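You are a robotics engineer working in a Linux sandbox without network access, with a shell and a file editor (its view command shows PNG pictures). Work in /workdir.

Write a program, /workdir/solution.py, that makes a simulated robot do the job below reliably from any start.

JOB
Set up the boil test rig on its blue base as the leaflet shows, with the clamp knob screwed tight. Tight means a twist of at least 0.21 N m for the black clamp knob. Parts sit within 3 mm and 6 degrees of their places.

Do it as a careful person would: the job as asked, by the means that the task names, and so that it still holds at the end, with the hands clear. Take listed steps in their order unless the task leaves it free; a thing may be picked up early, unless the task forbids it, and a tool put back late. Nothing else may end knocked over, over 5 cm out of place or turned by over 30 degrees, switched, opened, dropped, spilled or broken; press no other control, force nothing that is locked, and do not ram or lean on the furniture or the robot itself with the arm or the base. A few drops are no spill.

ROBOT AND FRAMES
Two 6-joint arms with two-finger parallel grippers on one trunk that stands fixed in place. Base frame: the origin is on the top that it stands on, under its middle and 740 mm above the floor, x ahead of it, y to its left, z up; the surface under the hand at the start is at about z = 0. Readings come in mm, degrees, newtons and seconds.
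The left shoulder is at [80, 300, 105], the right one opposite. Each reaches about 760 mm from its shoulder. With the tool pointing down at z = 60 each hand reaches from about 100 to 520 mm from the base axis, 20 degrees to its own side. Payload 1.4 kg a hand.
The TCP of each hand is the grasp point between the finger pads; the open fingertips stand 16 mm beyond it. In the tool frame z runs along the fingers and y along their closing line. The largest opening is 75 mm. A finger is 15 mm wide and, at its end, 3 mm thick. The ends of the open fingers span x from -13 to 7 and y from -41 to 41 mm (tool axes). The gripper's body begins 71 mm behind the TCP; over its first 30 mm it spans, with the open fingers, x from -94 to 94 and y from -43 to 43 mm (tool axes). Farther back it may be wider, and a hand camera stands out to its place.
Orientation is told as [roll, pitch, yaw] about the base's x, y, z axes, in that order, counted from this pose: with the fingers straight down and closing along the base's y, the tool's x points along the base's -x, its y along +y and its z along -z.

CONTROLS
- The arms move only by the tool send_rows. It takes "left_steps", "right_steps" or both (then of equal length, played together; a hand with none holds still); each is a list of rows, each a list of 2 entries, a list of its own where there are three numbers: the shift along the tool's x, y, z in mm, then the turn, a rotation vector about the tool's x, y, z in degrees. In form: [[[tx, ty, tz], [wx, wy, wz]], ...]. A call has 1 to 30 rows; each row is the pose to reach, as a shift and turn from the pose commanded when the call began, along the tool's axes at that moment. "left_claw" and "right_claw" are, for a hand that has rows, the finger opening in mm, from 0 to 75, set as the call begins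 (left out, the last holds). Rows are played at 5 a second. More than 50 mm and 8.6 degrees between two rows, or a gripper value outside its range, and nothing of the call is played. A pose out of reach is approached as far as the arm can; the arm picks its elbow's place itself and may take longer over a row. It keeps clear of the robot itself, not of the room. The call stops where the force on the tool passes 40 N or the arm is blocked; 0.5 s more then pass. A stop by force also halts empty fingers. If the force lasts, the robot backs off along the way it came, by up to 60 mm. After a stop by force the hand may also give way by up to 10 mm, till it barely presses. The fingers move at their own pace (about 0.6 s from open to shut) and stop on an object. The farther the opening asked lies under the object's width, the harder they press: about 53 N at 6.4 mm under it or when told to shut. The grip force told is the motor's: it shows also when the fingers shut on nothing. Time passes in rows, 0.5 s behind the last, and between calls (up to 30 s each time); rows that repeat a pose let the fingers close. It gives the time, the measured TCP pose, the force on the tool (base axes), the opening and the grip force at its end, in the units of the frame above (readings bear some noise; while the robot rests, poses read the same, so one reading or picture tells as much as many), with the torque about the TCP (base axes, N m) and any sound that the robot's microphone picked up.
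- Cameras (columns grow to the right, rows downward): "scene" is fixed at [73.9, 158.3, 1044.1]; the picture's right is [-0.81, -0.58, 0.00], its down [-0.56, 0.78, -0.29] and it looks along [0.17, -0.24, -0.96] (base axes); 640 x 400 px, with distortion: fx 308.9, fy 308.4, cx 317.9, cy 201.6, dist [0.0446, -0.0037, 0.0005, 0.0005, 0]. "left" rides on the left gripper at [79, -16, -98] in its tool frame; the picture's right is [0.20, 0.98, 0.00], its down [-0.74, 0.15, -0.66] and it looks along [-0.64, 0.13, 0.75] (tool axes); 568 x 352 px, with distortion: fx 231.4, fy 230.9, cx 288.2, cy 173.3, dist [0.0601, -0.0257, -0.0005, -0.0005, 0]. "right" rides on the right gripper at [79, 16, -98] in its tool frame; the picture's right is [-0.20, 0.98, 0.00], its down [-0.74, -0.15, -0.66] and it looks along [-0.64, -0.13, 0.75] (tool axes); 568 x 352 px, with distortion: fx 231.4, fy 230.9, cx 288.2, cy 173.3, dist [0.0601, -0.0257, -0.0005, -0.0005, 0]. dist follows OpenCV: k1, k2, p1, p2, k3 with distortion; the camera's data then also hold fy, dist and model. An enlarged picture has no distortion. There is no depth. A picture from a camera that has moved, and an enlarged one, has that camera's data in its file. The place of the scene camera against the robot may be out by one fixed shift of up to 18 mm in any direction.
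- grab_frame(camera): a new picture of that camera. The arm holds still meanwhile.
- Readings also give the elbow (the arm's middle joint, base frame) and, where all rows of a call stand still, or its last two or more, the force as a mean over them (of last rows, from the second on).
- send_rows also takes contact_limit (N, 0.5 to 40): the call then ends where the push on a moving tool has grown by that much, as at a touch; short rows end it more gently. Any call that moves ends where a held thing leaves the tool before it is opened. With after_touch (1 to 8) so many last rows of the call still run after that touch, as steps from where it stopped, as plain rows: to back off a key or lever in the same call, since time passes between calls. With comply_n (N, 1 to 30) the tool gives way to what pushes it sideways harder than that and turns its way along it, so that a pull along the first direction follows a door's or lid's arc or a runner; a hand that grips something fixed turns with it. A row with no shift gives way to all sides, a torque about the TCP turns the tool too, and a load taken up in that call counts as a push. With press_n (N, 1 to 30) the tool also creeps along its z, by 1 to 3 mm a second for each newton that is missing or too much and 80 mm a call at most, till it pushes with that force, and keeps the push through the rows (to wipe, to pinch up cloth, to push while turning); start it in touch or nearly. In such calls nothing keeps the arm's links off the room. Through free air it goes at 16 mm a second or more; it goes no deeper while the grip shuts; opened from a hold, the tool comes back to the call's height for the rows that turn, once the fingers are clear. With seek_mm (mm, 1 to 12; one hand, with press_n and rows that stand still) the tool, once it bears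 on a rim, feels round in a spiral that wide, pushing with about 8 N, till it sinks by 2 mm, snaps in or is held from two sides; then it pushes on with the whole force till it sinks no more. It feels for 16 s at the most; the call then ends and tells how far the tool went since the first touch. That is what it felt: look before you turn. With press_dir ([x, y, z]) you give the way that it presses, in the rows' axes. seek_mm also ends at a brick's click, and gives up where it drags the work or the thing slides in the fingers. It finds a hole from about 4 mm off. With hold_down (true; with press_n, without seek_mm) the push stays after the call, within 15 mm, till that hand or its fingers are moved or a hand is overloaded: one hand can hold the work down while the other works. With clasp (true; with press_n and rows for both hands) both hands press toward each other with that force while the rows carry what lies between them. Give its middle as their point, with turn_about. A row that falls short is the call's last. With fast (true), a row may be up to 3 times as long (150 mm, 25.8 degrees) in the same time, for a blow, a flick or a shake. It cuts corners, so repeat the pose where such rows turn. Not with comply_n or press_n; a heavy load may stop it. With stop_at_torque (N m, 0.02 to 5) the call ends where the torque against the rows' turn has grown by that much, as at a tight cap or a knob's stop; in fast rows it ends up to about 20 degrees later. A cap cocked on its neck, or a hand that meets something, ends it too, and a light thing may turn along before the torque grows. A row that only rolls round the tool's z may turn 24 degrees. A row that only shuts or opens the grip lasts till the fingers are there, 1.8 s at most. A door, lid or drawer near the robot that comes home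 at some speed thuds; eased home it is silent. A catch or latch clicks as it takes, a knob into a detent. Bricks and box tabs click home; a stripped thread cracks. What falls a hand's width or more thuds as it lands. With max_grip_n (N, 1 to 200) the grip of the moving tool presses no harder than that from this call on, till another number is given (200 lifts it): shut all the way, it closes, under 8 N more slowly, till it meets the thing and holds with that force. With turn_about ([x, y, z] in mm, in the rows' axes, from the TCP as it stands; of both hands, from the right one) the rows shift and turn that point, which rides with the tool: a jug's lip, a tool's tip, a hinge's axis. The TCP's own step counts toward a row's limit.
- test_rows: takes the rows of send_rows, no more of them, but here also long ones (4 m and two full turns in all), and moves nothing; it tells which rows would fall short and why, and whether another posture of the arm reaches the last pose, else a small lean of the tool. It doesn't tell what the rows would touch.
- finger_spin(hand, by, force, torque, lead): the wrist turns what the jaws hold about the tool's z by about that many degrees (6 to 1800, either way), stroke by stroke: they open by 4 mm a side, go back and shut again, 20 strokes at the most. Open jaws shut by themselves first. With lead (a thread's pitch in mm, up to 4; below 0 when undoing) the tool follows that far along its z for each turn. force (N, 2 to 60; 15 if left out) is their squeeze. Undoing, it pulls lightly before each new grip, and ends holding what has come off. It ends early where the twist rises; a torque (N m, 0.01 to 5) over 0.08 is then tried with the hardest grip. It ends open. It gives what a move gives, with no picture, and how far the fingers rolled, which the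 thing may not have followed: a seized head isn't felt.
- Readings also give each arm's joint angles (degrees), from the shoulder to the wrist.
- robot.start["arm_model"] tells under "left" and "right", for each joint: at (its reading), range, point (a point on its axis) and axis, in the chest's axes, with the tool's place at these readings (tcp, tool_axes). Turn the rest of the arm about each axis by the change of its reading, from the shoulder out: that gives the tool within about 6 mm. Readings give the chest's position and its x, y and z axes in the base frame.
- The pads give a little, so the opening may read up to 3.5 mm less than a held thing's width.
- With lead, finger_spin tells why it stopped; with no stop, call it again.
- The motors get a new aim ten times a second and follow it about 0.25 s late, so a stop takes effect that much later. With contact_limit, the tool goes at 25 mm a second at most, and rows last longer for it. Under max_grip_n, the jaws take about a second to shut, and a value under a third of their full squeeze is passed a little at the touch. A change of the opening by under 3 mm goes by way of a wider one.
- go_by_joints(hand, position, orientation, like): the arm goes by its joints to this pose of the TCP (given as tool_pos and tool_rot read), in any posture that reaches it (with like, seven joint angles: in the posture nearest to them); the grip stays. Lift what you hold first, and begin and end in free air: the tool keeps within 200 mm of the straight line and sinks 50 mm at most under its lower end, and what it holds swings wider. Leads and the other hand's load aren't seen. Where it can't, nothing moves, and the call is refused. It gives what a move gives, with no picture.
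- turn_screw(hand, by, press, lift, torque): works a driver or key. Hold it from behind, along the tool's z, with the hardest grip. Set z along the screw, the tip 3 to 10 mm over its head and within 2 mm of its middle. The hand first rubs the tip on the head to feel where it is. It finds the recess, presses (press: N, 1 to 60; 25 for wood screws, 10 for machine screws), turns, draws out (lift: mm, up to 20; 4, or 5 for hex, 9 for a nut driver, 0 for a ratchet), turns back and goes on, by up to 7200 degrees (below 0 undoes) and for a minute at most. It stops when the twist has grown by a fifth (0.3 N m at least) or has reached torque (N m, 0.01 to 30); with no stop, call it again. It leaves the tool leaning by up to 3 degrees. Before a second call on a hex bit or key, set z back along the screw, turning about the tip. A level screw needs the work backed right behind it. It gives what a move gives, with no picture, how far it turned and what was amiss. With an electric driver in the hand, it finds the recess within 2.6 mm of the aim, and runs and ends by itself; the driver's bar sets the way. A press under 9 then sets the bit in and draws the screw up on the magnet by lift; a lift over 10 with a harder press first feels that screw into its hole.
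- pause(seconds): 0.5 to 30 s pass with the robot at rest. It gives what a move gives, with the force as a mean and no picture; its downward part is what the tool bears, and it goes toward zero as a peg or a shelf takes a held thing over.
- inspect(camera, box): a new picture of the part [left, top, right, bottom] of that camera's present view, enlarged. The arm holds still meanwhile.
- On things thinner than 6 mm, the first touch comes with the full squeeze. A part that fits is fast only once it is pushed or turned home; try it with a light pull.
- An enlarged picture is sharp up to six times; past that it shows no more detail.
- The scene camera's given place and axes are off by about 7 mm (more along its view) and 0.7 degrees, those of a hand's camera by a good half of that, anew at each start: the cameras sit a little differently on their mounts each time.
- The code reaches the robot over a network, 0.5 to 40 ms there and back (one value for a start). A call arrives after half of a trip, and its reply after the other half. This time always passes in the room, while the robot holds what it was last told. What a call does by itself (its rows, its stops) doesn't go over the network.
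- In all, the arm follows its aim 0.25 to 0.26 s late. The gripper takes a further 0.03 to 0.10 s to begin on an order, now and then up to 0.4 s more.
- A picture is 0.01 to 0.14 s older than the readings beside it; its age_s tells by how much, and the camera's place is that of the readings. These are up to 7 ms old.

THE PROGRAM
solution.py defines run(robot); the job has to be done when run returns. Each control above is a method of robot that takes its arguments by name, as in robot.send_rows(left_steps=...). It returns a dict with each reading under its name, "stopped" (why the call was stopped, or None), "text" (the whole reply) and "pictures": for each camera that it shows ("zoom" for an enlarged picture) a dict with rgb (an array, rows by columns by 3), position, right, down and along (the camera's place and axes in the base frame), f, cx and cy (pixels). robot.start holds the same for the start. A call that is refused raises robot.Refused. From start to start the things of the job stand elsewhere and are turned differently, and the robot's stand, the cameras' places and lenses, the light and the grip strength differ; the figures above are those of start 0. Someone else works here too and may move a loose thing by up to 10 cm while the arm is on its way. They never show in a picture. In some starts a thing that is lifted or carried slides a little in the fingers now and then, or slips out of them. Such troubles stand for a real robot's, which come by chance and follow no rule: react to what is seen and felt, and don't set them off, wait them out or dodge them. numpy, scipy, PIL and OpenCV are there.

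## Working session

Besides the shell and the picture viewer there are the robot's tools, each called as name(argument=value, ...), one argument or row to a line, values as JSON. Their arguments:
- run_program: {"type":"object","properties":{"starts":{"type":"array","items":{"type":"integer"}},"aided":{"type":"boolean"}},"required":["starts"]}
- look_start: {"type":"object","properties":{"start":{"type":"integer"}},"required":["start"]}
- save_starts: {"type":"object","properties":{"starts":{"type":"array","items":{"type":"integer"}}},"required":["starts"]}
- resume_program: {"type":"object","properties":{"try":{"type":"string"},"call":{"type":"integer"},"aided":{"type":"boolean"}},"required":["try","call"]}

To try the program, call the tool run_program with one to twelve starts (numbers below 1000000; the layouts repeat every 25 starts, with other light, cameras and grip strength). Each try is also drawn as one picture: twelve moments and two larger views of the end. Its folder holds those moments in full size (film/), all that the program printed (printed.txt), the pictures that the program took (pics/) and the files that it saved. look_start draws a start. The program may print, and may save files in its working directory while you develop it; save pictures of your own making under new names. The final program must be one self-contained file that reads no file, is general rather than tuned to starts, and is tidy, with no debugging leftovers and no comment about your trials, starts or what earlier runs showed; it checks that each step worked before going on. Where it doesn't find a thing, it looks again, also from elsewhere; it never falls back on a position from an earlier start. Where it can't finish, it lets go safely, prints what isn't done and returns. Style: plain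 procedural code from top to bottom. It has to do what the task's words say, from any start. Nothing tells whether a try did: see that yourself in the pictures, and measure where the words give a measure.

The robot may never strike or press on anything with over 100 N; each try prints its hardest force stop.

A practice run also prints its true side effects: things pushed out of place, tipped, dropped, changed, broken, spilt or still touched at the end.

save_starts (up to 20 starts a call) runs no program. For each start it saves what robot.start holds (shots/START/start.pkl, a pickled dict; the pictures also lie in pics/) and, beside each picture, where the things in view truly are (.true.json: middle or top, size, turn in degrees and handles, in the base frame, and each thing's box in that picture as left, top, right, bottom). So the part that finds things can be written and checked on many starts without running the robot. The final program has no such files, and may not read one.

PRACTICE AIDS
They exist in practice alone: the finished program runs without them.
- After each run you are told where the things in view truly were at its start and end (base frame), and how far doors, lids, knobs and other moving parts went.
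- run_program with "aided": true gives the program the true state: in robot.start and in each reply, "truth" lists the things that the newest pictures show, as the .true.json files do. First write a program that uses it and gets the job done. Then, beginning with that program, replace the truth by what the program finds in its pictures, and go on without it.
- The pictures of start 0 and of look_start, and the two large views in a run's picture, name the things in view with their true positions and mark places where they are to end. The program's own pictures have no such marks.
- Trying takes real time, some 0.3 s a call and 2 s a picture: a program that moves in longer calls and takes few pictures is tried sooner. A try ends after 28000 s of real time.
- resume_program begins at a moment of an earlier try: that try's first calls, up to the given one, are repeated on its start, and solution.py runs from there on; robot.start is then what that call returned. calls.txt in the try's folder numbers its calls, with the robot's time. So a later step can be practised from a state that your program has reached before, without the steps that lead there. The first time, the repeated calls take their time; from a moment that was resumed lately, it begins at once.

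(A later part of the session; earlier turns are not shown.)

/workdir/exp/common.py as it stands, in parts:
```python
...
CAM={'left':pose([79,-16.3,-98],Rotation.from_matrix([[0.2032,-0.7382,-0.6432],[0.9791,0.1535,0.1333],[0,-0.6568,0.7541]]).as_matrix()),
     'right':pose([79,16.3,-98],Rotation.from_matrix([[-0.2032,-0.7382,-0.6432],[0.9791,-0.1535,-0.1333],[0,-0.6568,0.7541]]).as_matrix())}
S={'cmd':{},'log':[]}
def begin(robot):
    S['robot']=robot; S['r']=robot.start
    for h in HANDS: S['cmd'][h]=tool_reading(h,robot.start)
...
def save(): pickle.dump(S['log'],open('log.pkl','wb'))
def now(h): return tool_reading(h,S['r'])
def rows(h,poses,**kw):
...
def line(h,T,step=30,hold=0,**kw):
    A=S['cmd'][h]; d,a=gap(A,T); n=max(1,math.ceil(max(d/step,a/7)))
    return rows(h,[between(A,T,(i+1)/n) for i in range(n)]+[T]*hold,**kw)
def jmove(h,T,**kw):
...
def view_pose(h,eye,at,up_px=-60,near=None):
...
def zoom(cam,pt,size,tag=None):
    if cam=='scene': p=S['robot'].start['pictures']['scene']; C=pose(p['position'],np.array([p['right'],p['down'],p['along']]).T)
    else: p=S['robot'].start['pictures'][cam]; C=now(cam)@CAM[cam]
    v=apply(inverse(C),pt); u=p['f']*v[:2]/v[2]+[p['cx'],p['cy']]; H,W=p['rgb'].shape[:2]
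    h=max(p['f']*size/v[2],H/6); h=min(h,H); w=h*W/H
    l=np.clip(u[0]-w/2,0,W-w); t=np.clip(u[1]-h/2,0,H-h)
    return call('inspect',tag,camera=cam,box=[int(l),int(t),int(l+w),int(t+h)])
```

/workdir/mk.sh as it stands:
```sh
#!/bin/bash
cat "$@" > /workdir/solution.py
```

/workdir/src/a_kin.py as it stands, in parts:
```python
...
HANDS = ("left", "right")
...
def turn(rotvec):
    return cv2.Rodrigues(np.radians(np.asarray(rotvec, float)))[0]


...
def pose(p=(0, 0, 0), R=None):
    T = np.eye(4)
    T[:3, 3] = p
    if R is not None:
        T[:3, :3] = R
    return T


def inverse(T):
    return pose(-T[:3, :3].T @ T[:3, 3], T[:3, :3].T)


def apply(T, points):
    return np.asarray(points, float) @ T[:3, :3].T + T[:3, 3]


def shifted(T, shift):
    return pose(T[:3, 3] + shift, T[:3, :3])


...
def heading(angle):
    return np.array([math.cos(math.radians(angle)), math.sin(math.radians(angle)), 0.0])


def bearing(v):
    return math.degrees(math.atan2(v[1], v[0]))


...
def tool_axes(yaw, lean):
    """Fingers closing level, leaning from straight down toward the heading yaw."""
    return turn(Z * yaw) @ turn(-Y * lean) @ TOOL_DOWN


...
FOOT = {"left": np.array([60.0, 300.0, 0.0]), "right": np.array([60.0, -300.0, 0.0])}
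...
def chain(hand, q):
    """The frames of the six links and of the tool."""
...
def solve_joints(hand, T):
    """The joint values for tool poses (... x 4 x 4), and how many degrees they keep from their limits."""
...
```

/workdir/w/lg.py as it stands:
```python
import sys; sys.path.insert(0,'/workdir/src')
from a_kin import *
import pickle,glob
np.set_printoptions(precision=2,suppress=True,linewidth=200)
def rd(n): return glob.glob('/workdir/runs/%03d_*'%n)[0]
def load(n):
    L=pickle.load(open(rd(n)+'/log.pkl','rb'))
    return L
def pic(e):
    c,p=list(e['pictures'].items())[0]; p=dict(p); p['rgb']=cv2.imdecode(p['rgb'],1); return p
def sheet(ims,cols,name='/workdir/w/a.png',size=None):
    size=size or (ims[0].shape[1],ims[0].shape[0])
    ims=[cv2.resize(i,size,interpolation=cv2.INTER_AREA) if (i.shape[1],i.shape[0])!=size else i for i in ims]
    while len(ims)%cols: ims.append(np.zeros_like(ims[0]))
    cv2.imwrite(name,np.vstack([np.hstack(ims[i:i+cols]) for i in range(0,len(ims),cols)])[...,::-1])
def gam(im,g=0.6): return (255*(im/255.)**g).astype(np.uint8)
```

View /workdir/w/a.png

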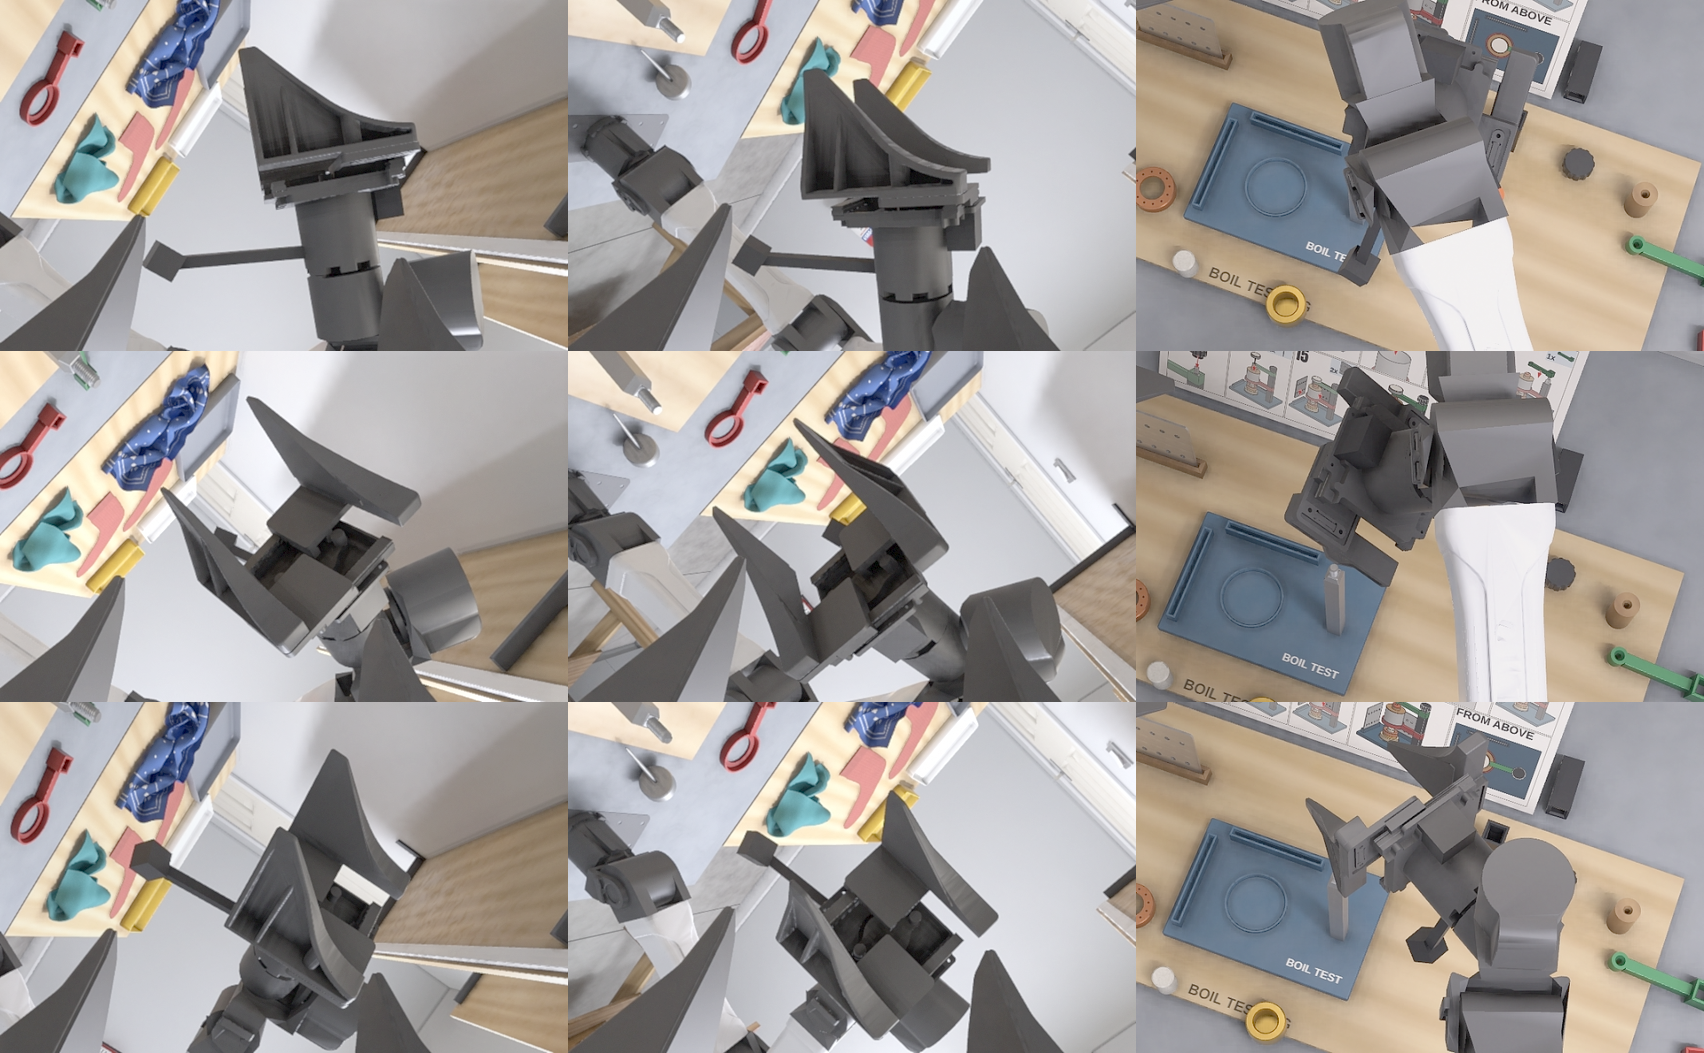

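View /workdir/w/b.png

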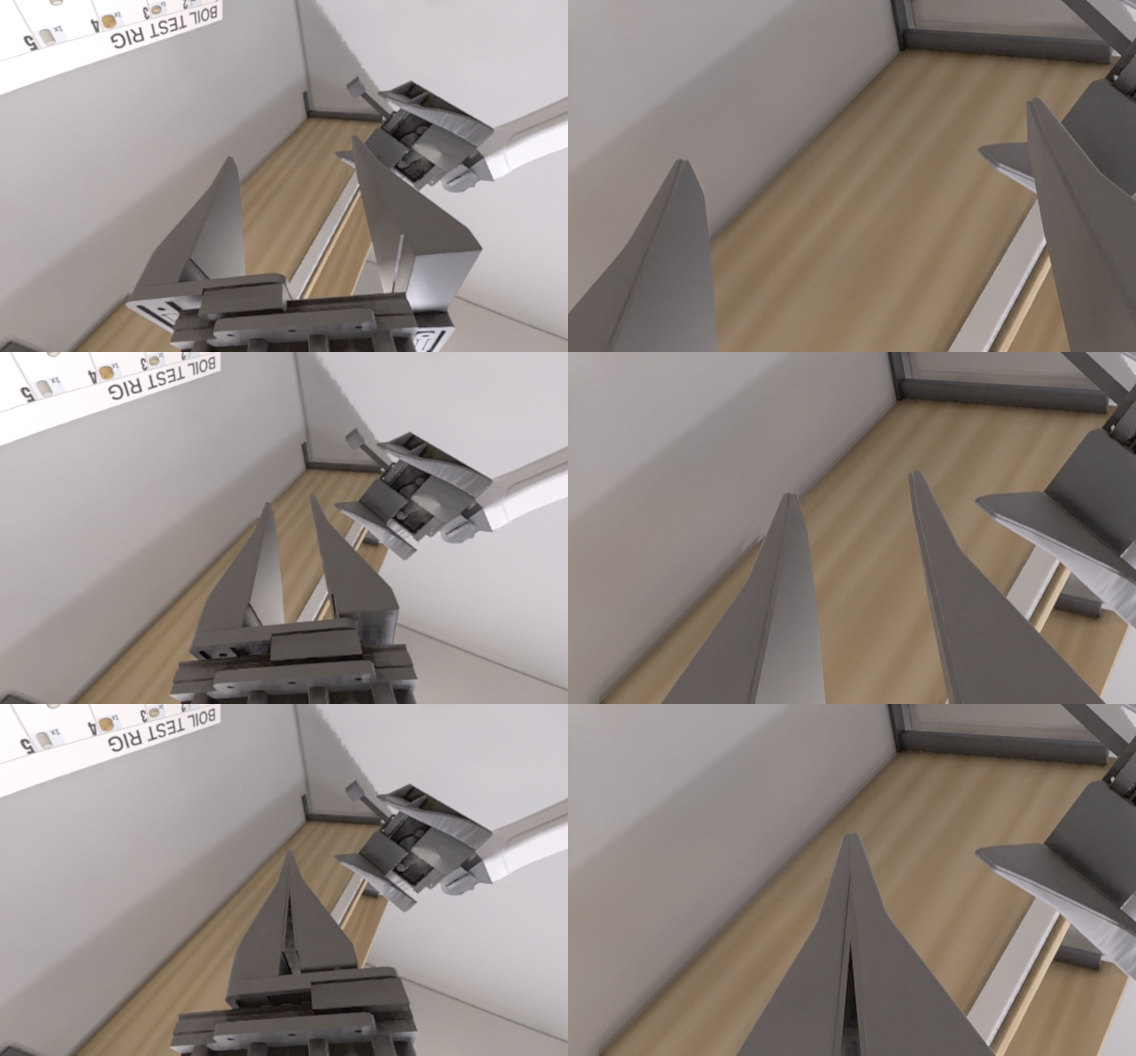

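```bash
cd /workdir; cat > exp/e2.py <<'E'
GP=np.array([[0,40,16],[0,-40,16],[-95,65,-62],[-95,-65,-62],[10,65,-62],[10,-65,-62],[95,16,-95],[95,-16,-95],[-44,0,-170],[-44,0,-100]],float)
def safe(h,T,post,zmin=125):
    P=apply(T,GP); P=np.vstack([P]+[(P[i]+P[j])/2 for i in range(10) for j in range(i)])
    if P[:,2].min()<zmin or (P[:,0]-0.35*P[:,2]).max()>450 or P[:,0].max()>600: return False
    if P[:,1].max()>post[1]+560 : return False
    if ((np.hypot(*(P[:,:2]-post[:2]).T)<60)&(P[:,2]<235)).any(): return False
    if ((np.abs(P[:,1])<110)&(P[:,0]<130)).any(): return False
    if (np.hypot(*(P[:,:2]-FOOT[h][:2]).T)<110).any(): return False
    return True
def path_ok(h,A,B,post):
    qa=solve_joints(h,A)[0]; qb=solve_joints(h,B)[0]
    return all(safe(h,chain(h,qa+(qb-qa)*s)[-1],post,110) for s in np.linspace(0.1,1,12))
def HOME(h): return pose([330,FOOT[h][1],290],tool_axes(0,45))
def go(h,T,post):
    if not path_ok(h,S['cmd'][h],T,post):
        if not path_ok(h,HOME(h),T,post): return False
        jmove(h,HOME(h))
    jmove(h,T); rows(h,[T]); return True
def run(robot):
    begin(robot); t0=time.time(); print(t0)
    tr=robot.start['truth']; tr=tr['things'] if isinstance(tr,dict) else tr
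    print(tr[0])
    y0=[t for t in tr if t['name']=='draft screen'][0]['centre'][1]-175
    base=np.array([314,y0,9.]); post=base+[-15,-55,0]
    for h in HANDS: line(h,shifted(now(h),[-30,0,25]))
    for h in HANDS: jmove(h,HOME(h))
    rng=np.random.default_rng(1)
    if y0==-20 and [t for t in tr if t['name']=='small test pot'][0]['centre'][0]>300:
      for h in HANDS:
        n=0
        while n<16:
            T=pose(base+rng.uniform([-220,-250,130],[100,250,330]),tool_axes(rng.uniform(-150,150),rng.uniform(0,60))@turn(X*rng.uniform(-35,35)))
            if solve_joints(h,T)[1]<2 or not safe(h,T,post): continue
            v=apply(inverse(T@CAM[h]),base+[[-67,-100,0],[67,-100,0],[-67,100,0],[67,100,0],[-15,-55,100]]); u=231*v[:,:2]/v[:,2:]+[288,173]
            if v[:,2].min()<50 or u[:,1].max()>200 or u[:,1].mean()>130 or u[:,1].min()<0 or u[:,0].min()<0 or u[:,0].max()>568: continue
            if not go(h,T,post): continue
            n+=1
            zoom(h,base+[0,0,20],230,'base'); zoom(h,post+[0,0,140],110,'post')
        jmove(h,HOME(h))
      zoom('scene',base+[0,0,40],260,'base')
    else:
      seen=set()
      for t in sorted(tr,key=lambda t:t['centre'][1])+[dict(name='peg',centre=[440,y0-330,30])]:
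        if 'rig' in t['name'] or 'corners' in t: continue
        c=np.array(t['centre']); h='left' if c[1]>0 else 'right'
        for el in (65,30):
            for az in (0,25,-25,50,-50,80,-80,110,-110):
                a=bearing(c-FOOT[h])+az
                eye=c+(230 if el>40 else 300)*(-heading(a)*math.cos(math.radians(el))+Z*math.sin(math.radians(el)))
                V=view_pose(h,eye,c,-90)
                if V is not None and safe(h,V,post,110) and go(h,V,post):
                    zoom(h,c,max(t.get('size',[40]))+45,t['name']); break
    print(time.time()-t0)
    save()
E
./mk.sh src/a_kin.py exp/common.py exp/e2.py
```

```text
(no output)
```

run_program(
  starts=[21,2,9,16],
  aided=true,
)

```text
start 21: the program ran to its end; ended at 99 s after 137 calls; force stops 0; side effects: none; picture: runs/007_start21/film.png
truly, at the start (base frame, mm): round heat tile middle [60.0, 99.0, 7.0], turned 31.0 degrees; brass test burner middle [197.0, -53.0, 20.0], turned -78.0 degrees; white wick roll middle [202.0, 57.0, 24.0], turned 124.0 degrees; copper simmer ring middle [265.0, 121.0, 15.0], turned -5.0 degrees; black spacer middle [546.0, -252.0, 12.0], turned 95.0 degrees; black spacer middle [447.0, -201.0, 39.0], turned 179.0 degrees; red pot ring middle [258.0, -478.0, 10.0], turned 15.0 degrees; small test pot middle [360.0, 409.0, 25.0], turned -146.0 degrees; cork lid middle [177.0, 331.0, 14.0], turned 168.0 degrees; orange probe bung middle [379.0, -208.0, 18.0], turned -19.0 degrees; green probe arm middle [379.0, -407.0, 18.0], turned -90.0 degrees; dial thermometer middle [177.0, -314.0, 21.0], turned -27.0 degrees; draft screen middle [425.0, 155.0, 54.0], turned -90.0 degrees; draft screen middle [425.0, 280.0, 54.0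], turned -90.0 degrees; black clamp knob middle [441.0, -279.0, 20.0], turned 19.0 degrees; blue rig base middle [314.0, -20.0, 102.0], turned -90.0 degrees
truly, at the end (base frame, mm): round heat tile middle [60.0, 99.0, 7.0], turned 31.0 degrees; brass test burner middle [197.0, -53.0, 20.0], turned -78.0 degrees; white wick roll middle [202.0, 57.0, 24.0], turned 124.0 degrees; copper simmer ring middle [265.0, 121.0, 15.0], turned -5.0 degrees; black spacer middle [546.0, -252.0, 12.0], turned 95.0 degrees; black spacer middle [447.0, -201.0, 39.0], turned 179.0 degrees; red pot ring middle [258.0, -478.0, 10.0], turned 15.0 degrees; small test pot middle [360.0, 409.0, 25.0], turned -146.0 degrees; cork lid middle [177.0, 331.0, 14.0], turned 168.0 degrees; orange probe bung middle [379.0, -208.0, 18.0], turned -19.0 degrees; green probe arm middle [379.0, -407.0, 18.0], turned -90.0 degrees; dial thermometer middle [177.0, -314.0, 21.0], turned -27.0 degrees; draft screen middle [425.0, 155.0, 54.0], turned -90.0 degrees; draft screen middle [425.0, 280.0, 54.0], turned -90.0 degrees; blue rig base middle [314.0, -20.0, 102.0], turned -90.0 degrees; boil test rig board middle [344.0, -20.0, 25.0], turned -90.0 degrees
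1797909644.0674622
{'name': 'round heat tile', 'centre': [60.0, 99.0, 7.0], 'size': [56.0, 56.0, 14.0], 'yaw': 31.0, 'tilt': 0, 'foot_top_z': [0.0, 14.0]}
175.35921692848206

start 2: the program ran to its end; ended at 56 s after 56 calls; force stops 0; side effects: none; picture: runs/007_start2/film.png
truly, at the start (base frame, mm): round heat tile middle [359.0, 419.0, 16.0], turned 87.0 degrees; brass test burner middle [374.0, 350.0, 20.0], turned -108.0 degrees; white wick roll middle [520.0, 316.0, 11.0], turned 90.0 degrees; copper simmer ring middle [399.0, -78.0, 15.0], turned -82.0 degrees; black spacer middle [268.0, -282.0, 39.0], turned -163.0 degrees; red pot ring middle [39.0, -140.0, 10.0], turned 6.0 degrees; small test pot middle [130.0, 162.0, 25.0], turned -16.0 degrees; cork lid middle [361.0, 511.0, 9.0], turned -54.0 degrees; orange probe bung middle [199.0, 8.0, 18.0], turned 139.0 degrees; green probe arm middle [470.0, -257.0, 19.0], turned -89.0 degrees; dial thermometer middle [180.0, -67.0, 21.0], turned -147.0 degrees; draft screen middle [425.0, 255.0, 54.0], turned -90.0 degrees; draft screen middle [425.0, 380.0, 54.0], turned -90.0 degrees; black clamp knob middle [216.0, -361.0, 11.0], turned 31.0 degrees; boil test rig board middle [344.0, 80.0, 25.0], turned -90.0 degrees; blue rig base middle [314.0, 80.0, 102.0], turned -90.0 degrees
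truly, at the end (base frame, mm): round heat tile middle [359.0, 419.0, 16.0], turned 87.0 degrees; brass test burner middle [374.0, 350.0, 20.0], turned -108.0 degrees; white wick roll middle [520.0, 316.0, 11.0], turned 90.0 degrees; copper simmer ring middle [399.0, -78.0, 15.0], turned -82.0 degrees; black spacer middle [318.0, -261.0, 39.0], turned -28.0 degrees; black spacer middle [268.0, -282.0, 39.0], turned -163.0 degrees; red pot ring middle [39.0, -140.0, 10.0], turned 6.0 degrees; small test pot middle [130.0, 162.0, 25.0], turned -16.0 degrees; cork lid middle [361.0, 511.0, 9.0], turned -54.0 degrees; orange probe bung middle [199.0, 8.0, 18.0], turned 139.0 degrees; green probe arm middle [470.0, -257.0, 19.0], turned -89.0 degrees; dial thermometer middle [180.0, -67.0, 21.0], turned -147.0 degrees; draft screen middle [425.0, 255.0, 54.0], turned -90.0 degrees; draft screen middle [425.0, 380.0, 54.0], turned -90.0 degrees; black clamp knob middle [216.0, -361.0, 11.0], turned 31.0 degrees; blue rig base middle [314.0, 80.0, 102.0], turned -90.0 degrees
1797909646.3740132
{'name': 'round heat tile', 'centre': [359.0, 419.0, 16.0], 'size': [56.0, 56.0, 14.0], 'yaw': 87.0, 'tilt': 0, 'foot_top_z': [9.0, 23.0]}
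82.23684597015381

start 9: the program ran to its end; ended at 59 s after 54 calls; force stops 0; side effects: none; picture: runs/007_start9/film.png
truly, at the start (base frame, mm): round heat tile middle [187.0, 238.0, 14.0], turned 102.0 degrees; brass test burner middle [179.0, 391.0, 16.0], turned 151.0 degrees; white wick roll middle [375.0, 431.0, 24.0], turned 102.0 degrees; copper simmer ring middle [428.0, 194.0, 15.0], turned 131.0 degrees; black spacer middle [68.0, -96.0, 30.0], turned 73.0 degrees; black spacer middle [493.0, -117.0, 39.0], turned 102.0 degrees; red pot ring middle [293.0, -112.0, 19.0], turned -169.0 degrees; small test pot middle [516.0, 451.0, 30.0], turned -69.0 degrees; cork lid middle [179.0, 493.0, 14.0], turned 48.0 degrees; orange probe bung middle [438.0, 4.0, 18.0], turned 163.0 degrees; green probe arm middle [431.0, -270.0, 10.0], turned 152.0 degrees; dial thermometer middle [425.0, -88.0, 30.0], turned 159.0 degrees; draft screen middle [425.0, 355.0, 54.0], turned -90.0 degrees; draft screen middle [425.0, 480.0, 54.0], turned -90.0 degrees; black clamp knob middle [165.0, 55.0, 15.0], turned 94.0 degrees; blue bandana middle [470.0, -568.0, 25.0]
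truly, at the end (base frame, mm): round heat tile middle [187.0, 238.0, 14.0], turned 102.0 degrees; brass test burner middle [179.0, 391.0, 16.0], turned 151.0 degrees; white wick roll middle [375.0, 431.0, 24.0], turned 102.0 degrees; copper simmer ring middle [428.0, 194.0, 15.0], turned 131.0 degrees; black spacer middle [68.0, -96.0, 30.0], turned 73.0 degrees; black spacer middle [493.0, -117.0, 39.0], turned 102.0 degrees; red pot ring middle [293.0, -112.0, 19.0], turned -169.0 degrees; small test pot middle [516.0, 451.0, 30.0], turned -69.0 degrees; cork lid middle [179.0, 493.0, 14.0], turned 48.0 degrees; orange probe bung middle [438.0, 4.0, 18.0], turned 163.0 degrees; green probe arm middle [431.0, -270.0, 10.0], turned 152.0 degrees; dial thermometer middle [425.0, -88.0, 30.0], turned 159.0 degrees; draft screen middle [425.0, 355.0, 54.0], turned -90.0 degrees; draft screen middle [425.0, 480.0, 54.0], turned -90.0 degrees; black clamp knob middle [165.0, 55.0, 15.0], turned 94.0 degrees; blue rig base middle [314.0, 180.0, 102.0], turned -90.0 degrees
1797909647.0170221
{'name': 'round heat tile', 'centre': [187.0, 238.0, 14.0], 'size': [56.0, 56.0, 14.0], 'yaw': 102.0, 'tilt': 17, 'foot_top_z': [-2.0, 31.0]}
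84.45079278945923

start 16: the program ran to its end; ended at 68 s after 56 calls; force stops 0; side effects: none; picture: runs/007_start16/film.png
truly, at the start (base frame, mm): round heat tile middle [294.0, 382.0, 12.0], turned -82.0 degrees; brass test burner middle [402.0, 402.0, 11.0], turned 50.0 degrees; white wick roll middle [573.0, 262.0, 15.0], turned -167.0 degrees; copper simmer ring middle [140.0, 161.0, 6.0], turned 154.0 degrees; black spacer middle [155.0, -346.0, 30.0], turned -84.0 degrees; black spacer middle [304.0, -449.0, 12.0], turned -177.0 degrees; red pot ring middle [481.0, -434.0, 15.0], turned 140.0 degrees; small test pot middle [176.0, 269.0, 30.0], turned -171.0 degrees; cork lid middle [111.0, 2.0, 9.0], turned -7.0 degrees; orange probe bung middle [277.0, -532.0, 9.0], turned -143.0 degrees; green probe arm middle [390.0, -198.0, 19.0], turned 173.0 degrees; dial thermometer middle [178.0, -254.0, 30.0], turned 120.0 degrees; draft screen middle [425.0, 155.0, 54.0], turned -90.0 degrees; draft screen middle [425.0, 280.0, 54.0], turned -90.0 degrees; blue rig base middle [314.0, -20.0, 102.0], turned -90.0 degrees; boil test rig board middle [344.0, -20.0, 25.0], turned -90.0 degrees
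truly, at the end (base frame, mm): round heat tile middle [294.0, 382.0, 12.0], turned -82.0 degrees; brass test burner middle [402.0, 402.0, 11.0], turned 50.0 degrees; white wick roll middle [573.0, 262.0, 15.0], turned -167.0 degrees; copper simmer ring middle [140.0, 161.0, 6.0], turned 154.0 degrees; black spacer middle [304.0, -449.0, 12.0], turned -177.0 degrees; red pot ring middle [481.0, -434.0, 15.0], turned 140.0 degrees; small test pot middle [176.0, 269.0, 30.0], turned -171.0 degrees; cork lid middle [111.0, 2.0, 9.0], turned -7.0 degrees; orange probe bung middle [277.0, -532.0, 9.0], turned -143.0 degrees; green probe arm middle [390.0, -198.0, 19.0], turned 173.0 degrees; dial thermometer middle [178.0, -254.0, 30.0], turned 120.0 degrees; draft screen middle [425.0, 155.0, 54.0], turned -90.0 degrees; draft screen middle [425.0, 280.0, 54.0], turned -90.0 degrees; black clamp knob middle [256.0, -319.0, 20.0], turned -117.0 degrees; blue rig base middle [314.0, -20.0, 102.0], turned -90.0 degrees; boil test rig board middle [344.0, -20.0, 25.0], turned -90.0 degrees
1797909648.1919186
{'name': 'round heat tile', 'centre': [294.0, 382.0, 12.0], 'size': [56.0, 56.0, 14.0], 'yaw': -82.0, 'tilt': 11, 'foot_top_z': [-1.0, 25.0]}
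95.65686345100403
```

```bash
cd /workdir; for D in $(ls -d runs/* | tail -4); do echo $D; cat $D/printed.txt; done
```

```text
runs/007_start16
1797909648.1919186
{'name': 'round heat tile', 'centre': [294.0, 382.0, 12.0], 'size': [56.0, 56.0, 14.0], 'yaw': -82.0, 'tilt': 11, 'foot_top_z': [-1.0, 25.0]}
95.65686345100403
runs/007_start2
1797909646.3740132
{'name': 'round heat tile', 'centre': [359.0, 419.0, 16.0], 'size': [56.0, 56.0, 14.0], 'yaw': 87.0, 'tilt': 0, 'foot_top_z': [9.0, 23.0]}
82.23684597015381
runs/007_start21
1797909644.0674622
{'name': 'round heat tile', 'centre': [60.0, 99.0, 7.0], 'size': [56.0, 56.0, 14.0], 'yaw': 31.0, 'tilt': 0, 'foot_top_z': [0.0, 14.0]}
175.35921692848206
runs/007_start9
1797909647.0170221
{'name': 'round heat tile', 'centre': [187.0, 238.0, 14.0], 'size': [56.0, 56.0, 14.0], 'yaw': 102.0, 'tilt': 17, 'foot_top_z': [-2.0, 31.0]}
84.45079278945923
```

```bash
cd /workdir/w; cat >> lg.py <<'E'
def load2(n,s): return pickle.load(open('/workdir/runs/%03d_start%d/log.pkl'%(n,s),'rb'))
E
python3 -c "
from lg import *
ims=[]
for s in (2,9,16):
  for e in load2(7,s):
    if e['tag']: 
        im=pic(e)['rgb'][:,60:508].copy(); cv2.putText(im,'%d %s'%(s,e['tag']),(3,15),0,0.5,(255,0,255),1); ims.append((e['tag'],im))
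ims.sort(key=lambda x:x[0]); print(len(ims),[(n) for n,_ in ims])
ims=[i for _,i in ims]
sheet(ims[:30],6,'a.png',(330,260)); sheet(ims[30:60],6,'b.png',(330,260)); sheet(ims[60:],6,'c.png',(330,260))
" | cut -c1-200
```

```text
49 ['black spacer', 'black spacer', 'black spacer', 'black spacer', 'brass test burner', 'brass test burner', 'brass test burner', 'brass test burner', 'copper simmer ring', 'copper simmer ring', 'copTraceback (most recent call last):
  File "<string>", line 10, in <module>
    sheet(ims[:30],6,'a.png',(330,260)); sheet(ims[30:60],6,'b.png',(330,260)); sheet(ims[60:],6,'c.png',(330,260))
                                                                                ~~~~~^^^^^^^^^^^^^^^^^^^^^^^^^^^^^^
  File "/workdir/w/lg.py", line 15, in sheet
    cv2.imwrite(name,np.vstack([np.hstack(ims[i:i+cols]) for i in range(0,len(ims),cols)])[...,::-1])
                     ~~~~~~~~~^^^^^^^^^^^^^^^^^^^^^^^^^^^^^^^^^^^^^^^^^^^^^^^^^^^^^^^^^^^^
    return _nx.concatenate(arrs, 0, dtype=dtype, casting=casting)
           ~~~~~~~~~~~~~~~^^^^^^^^^^^^^^^^^^^^^^^^^^^^^^^^^^^^^^^
ValueError: need at least one array to concatenate
```

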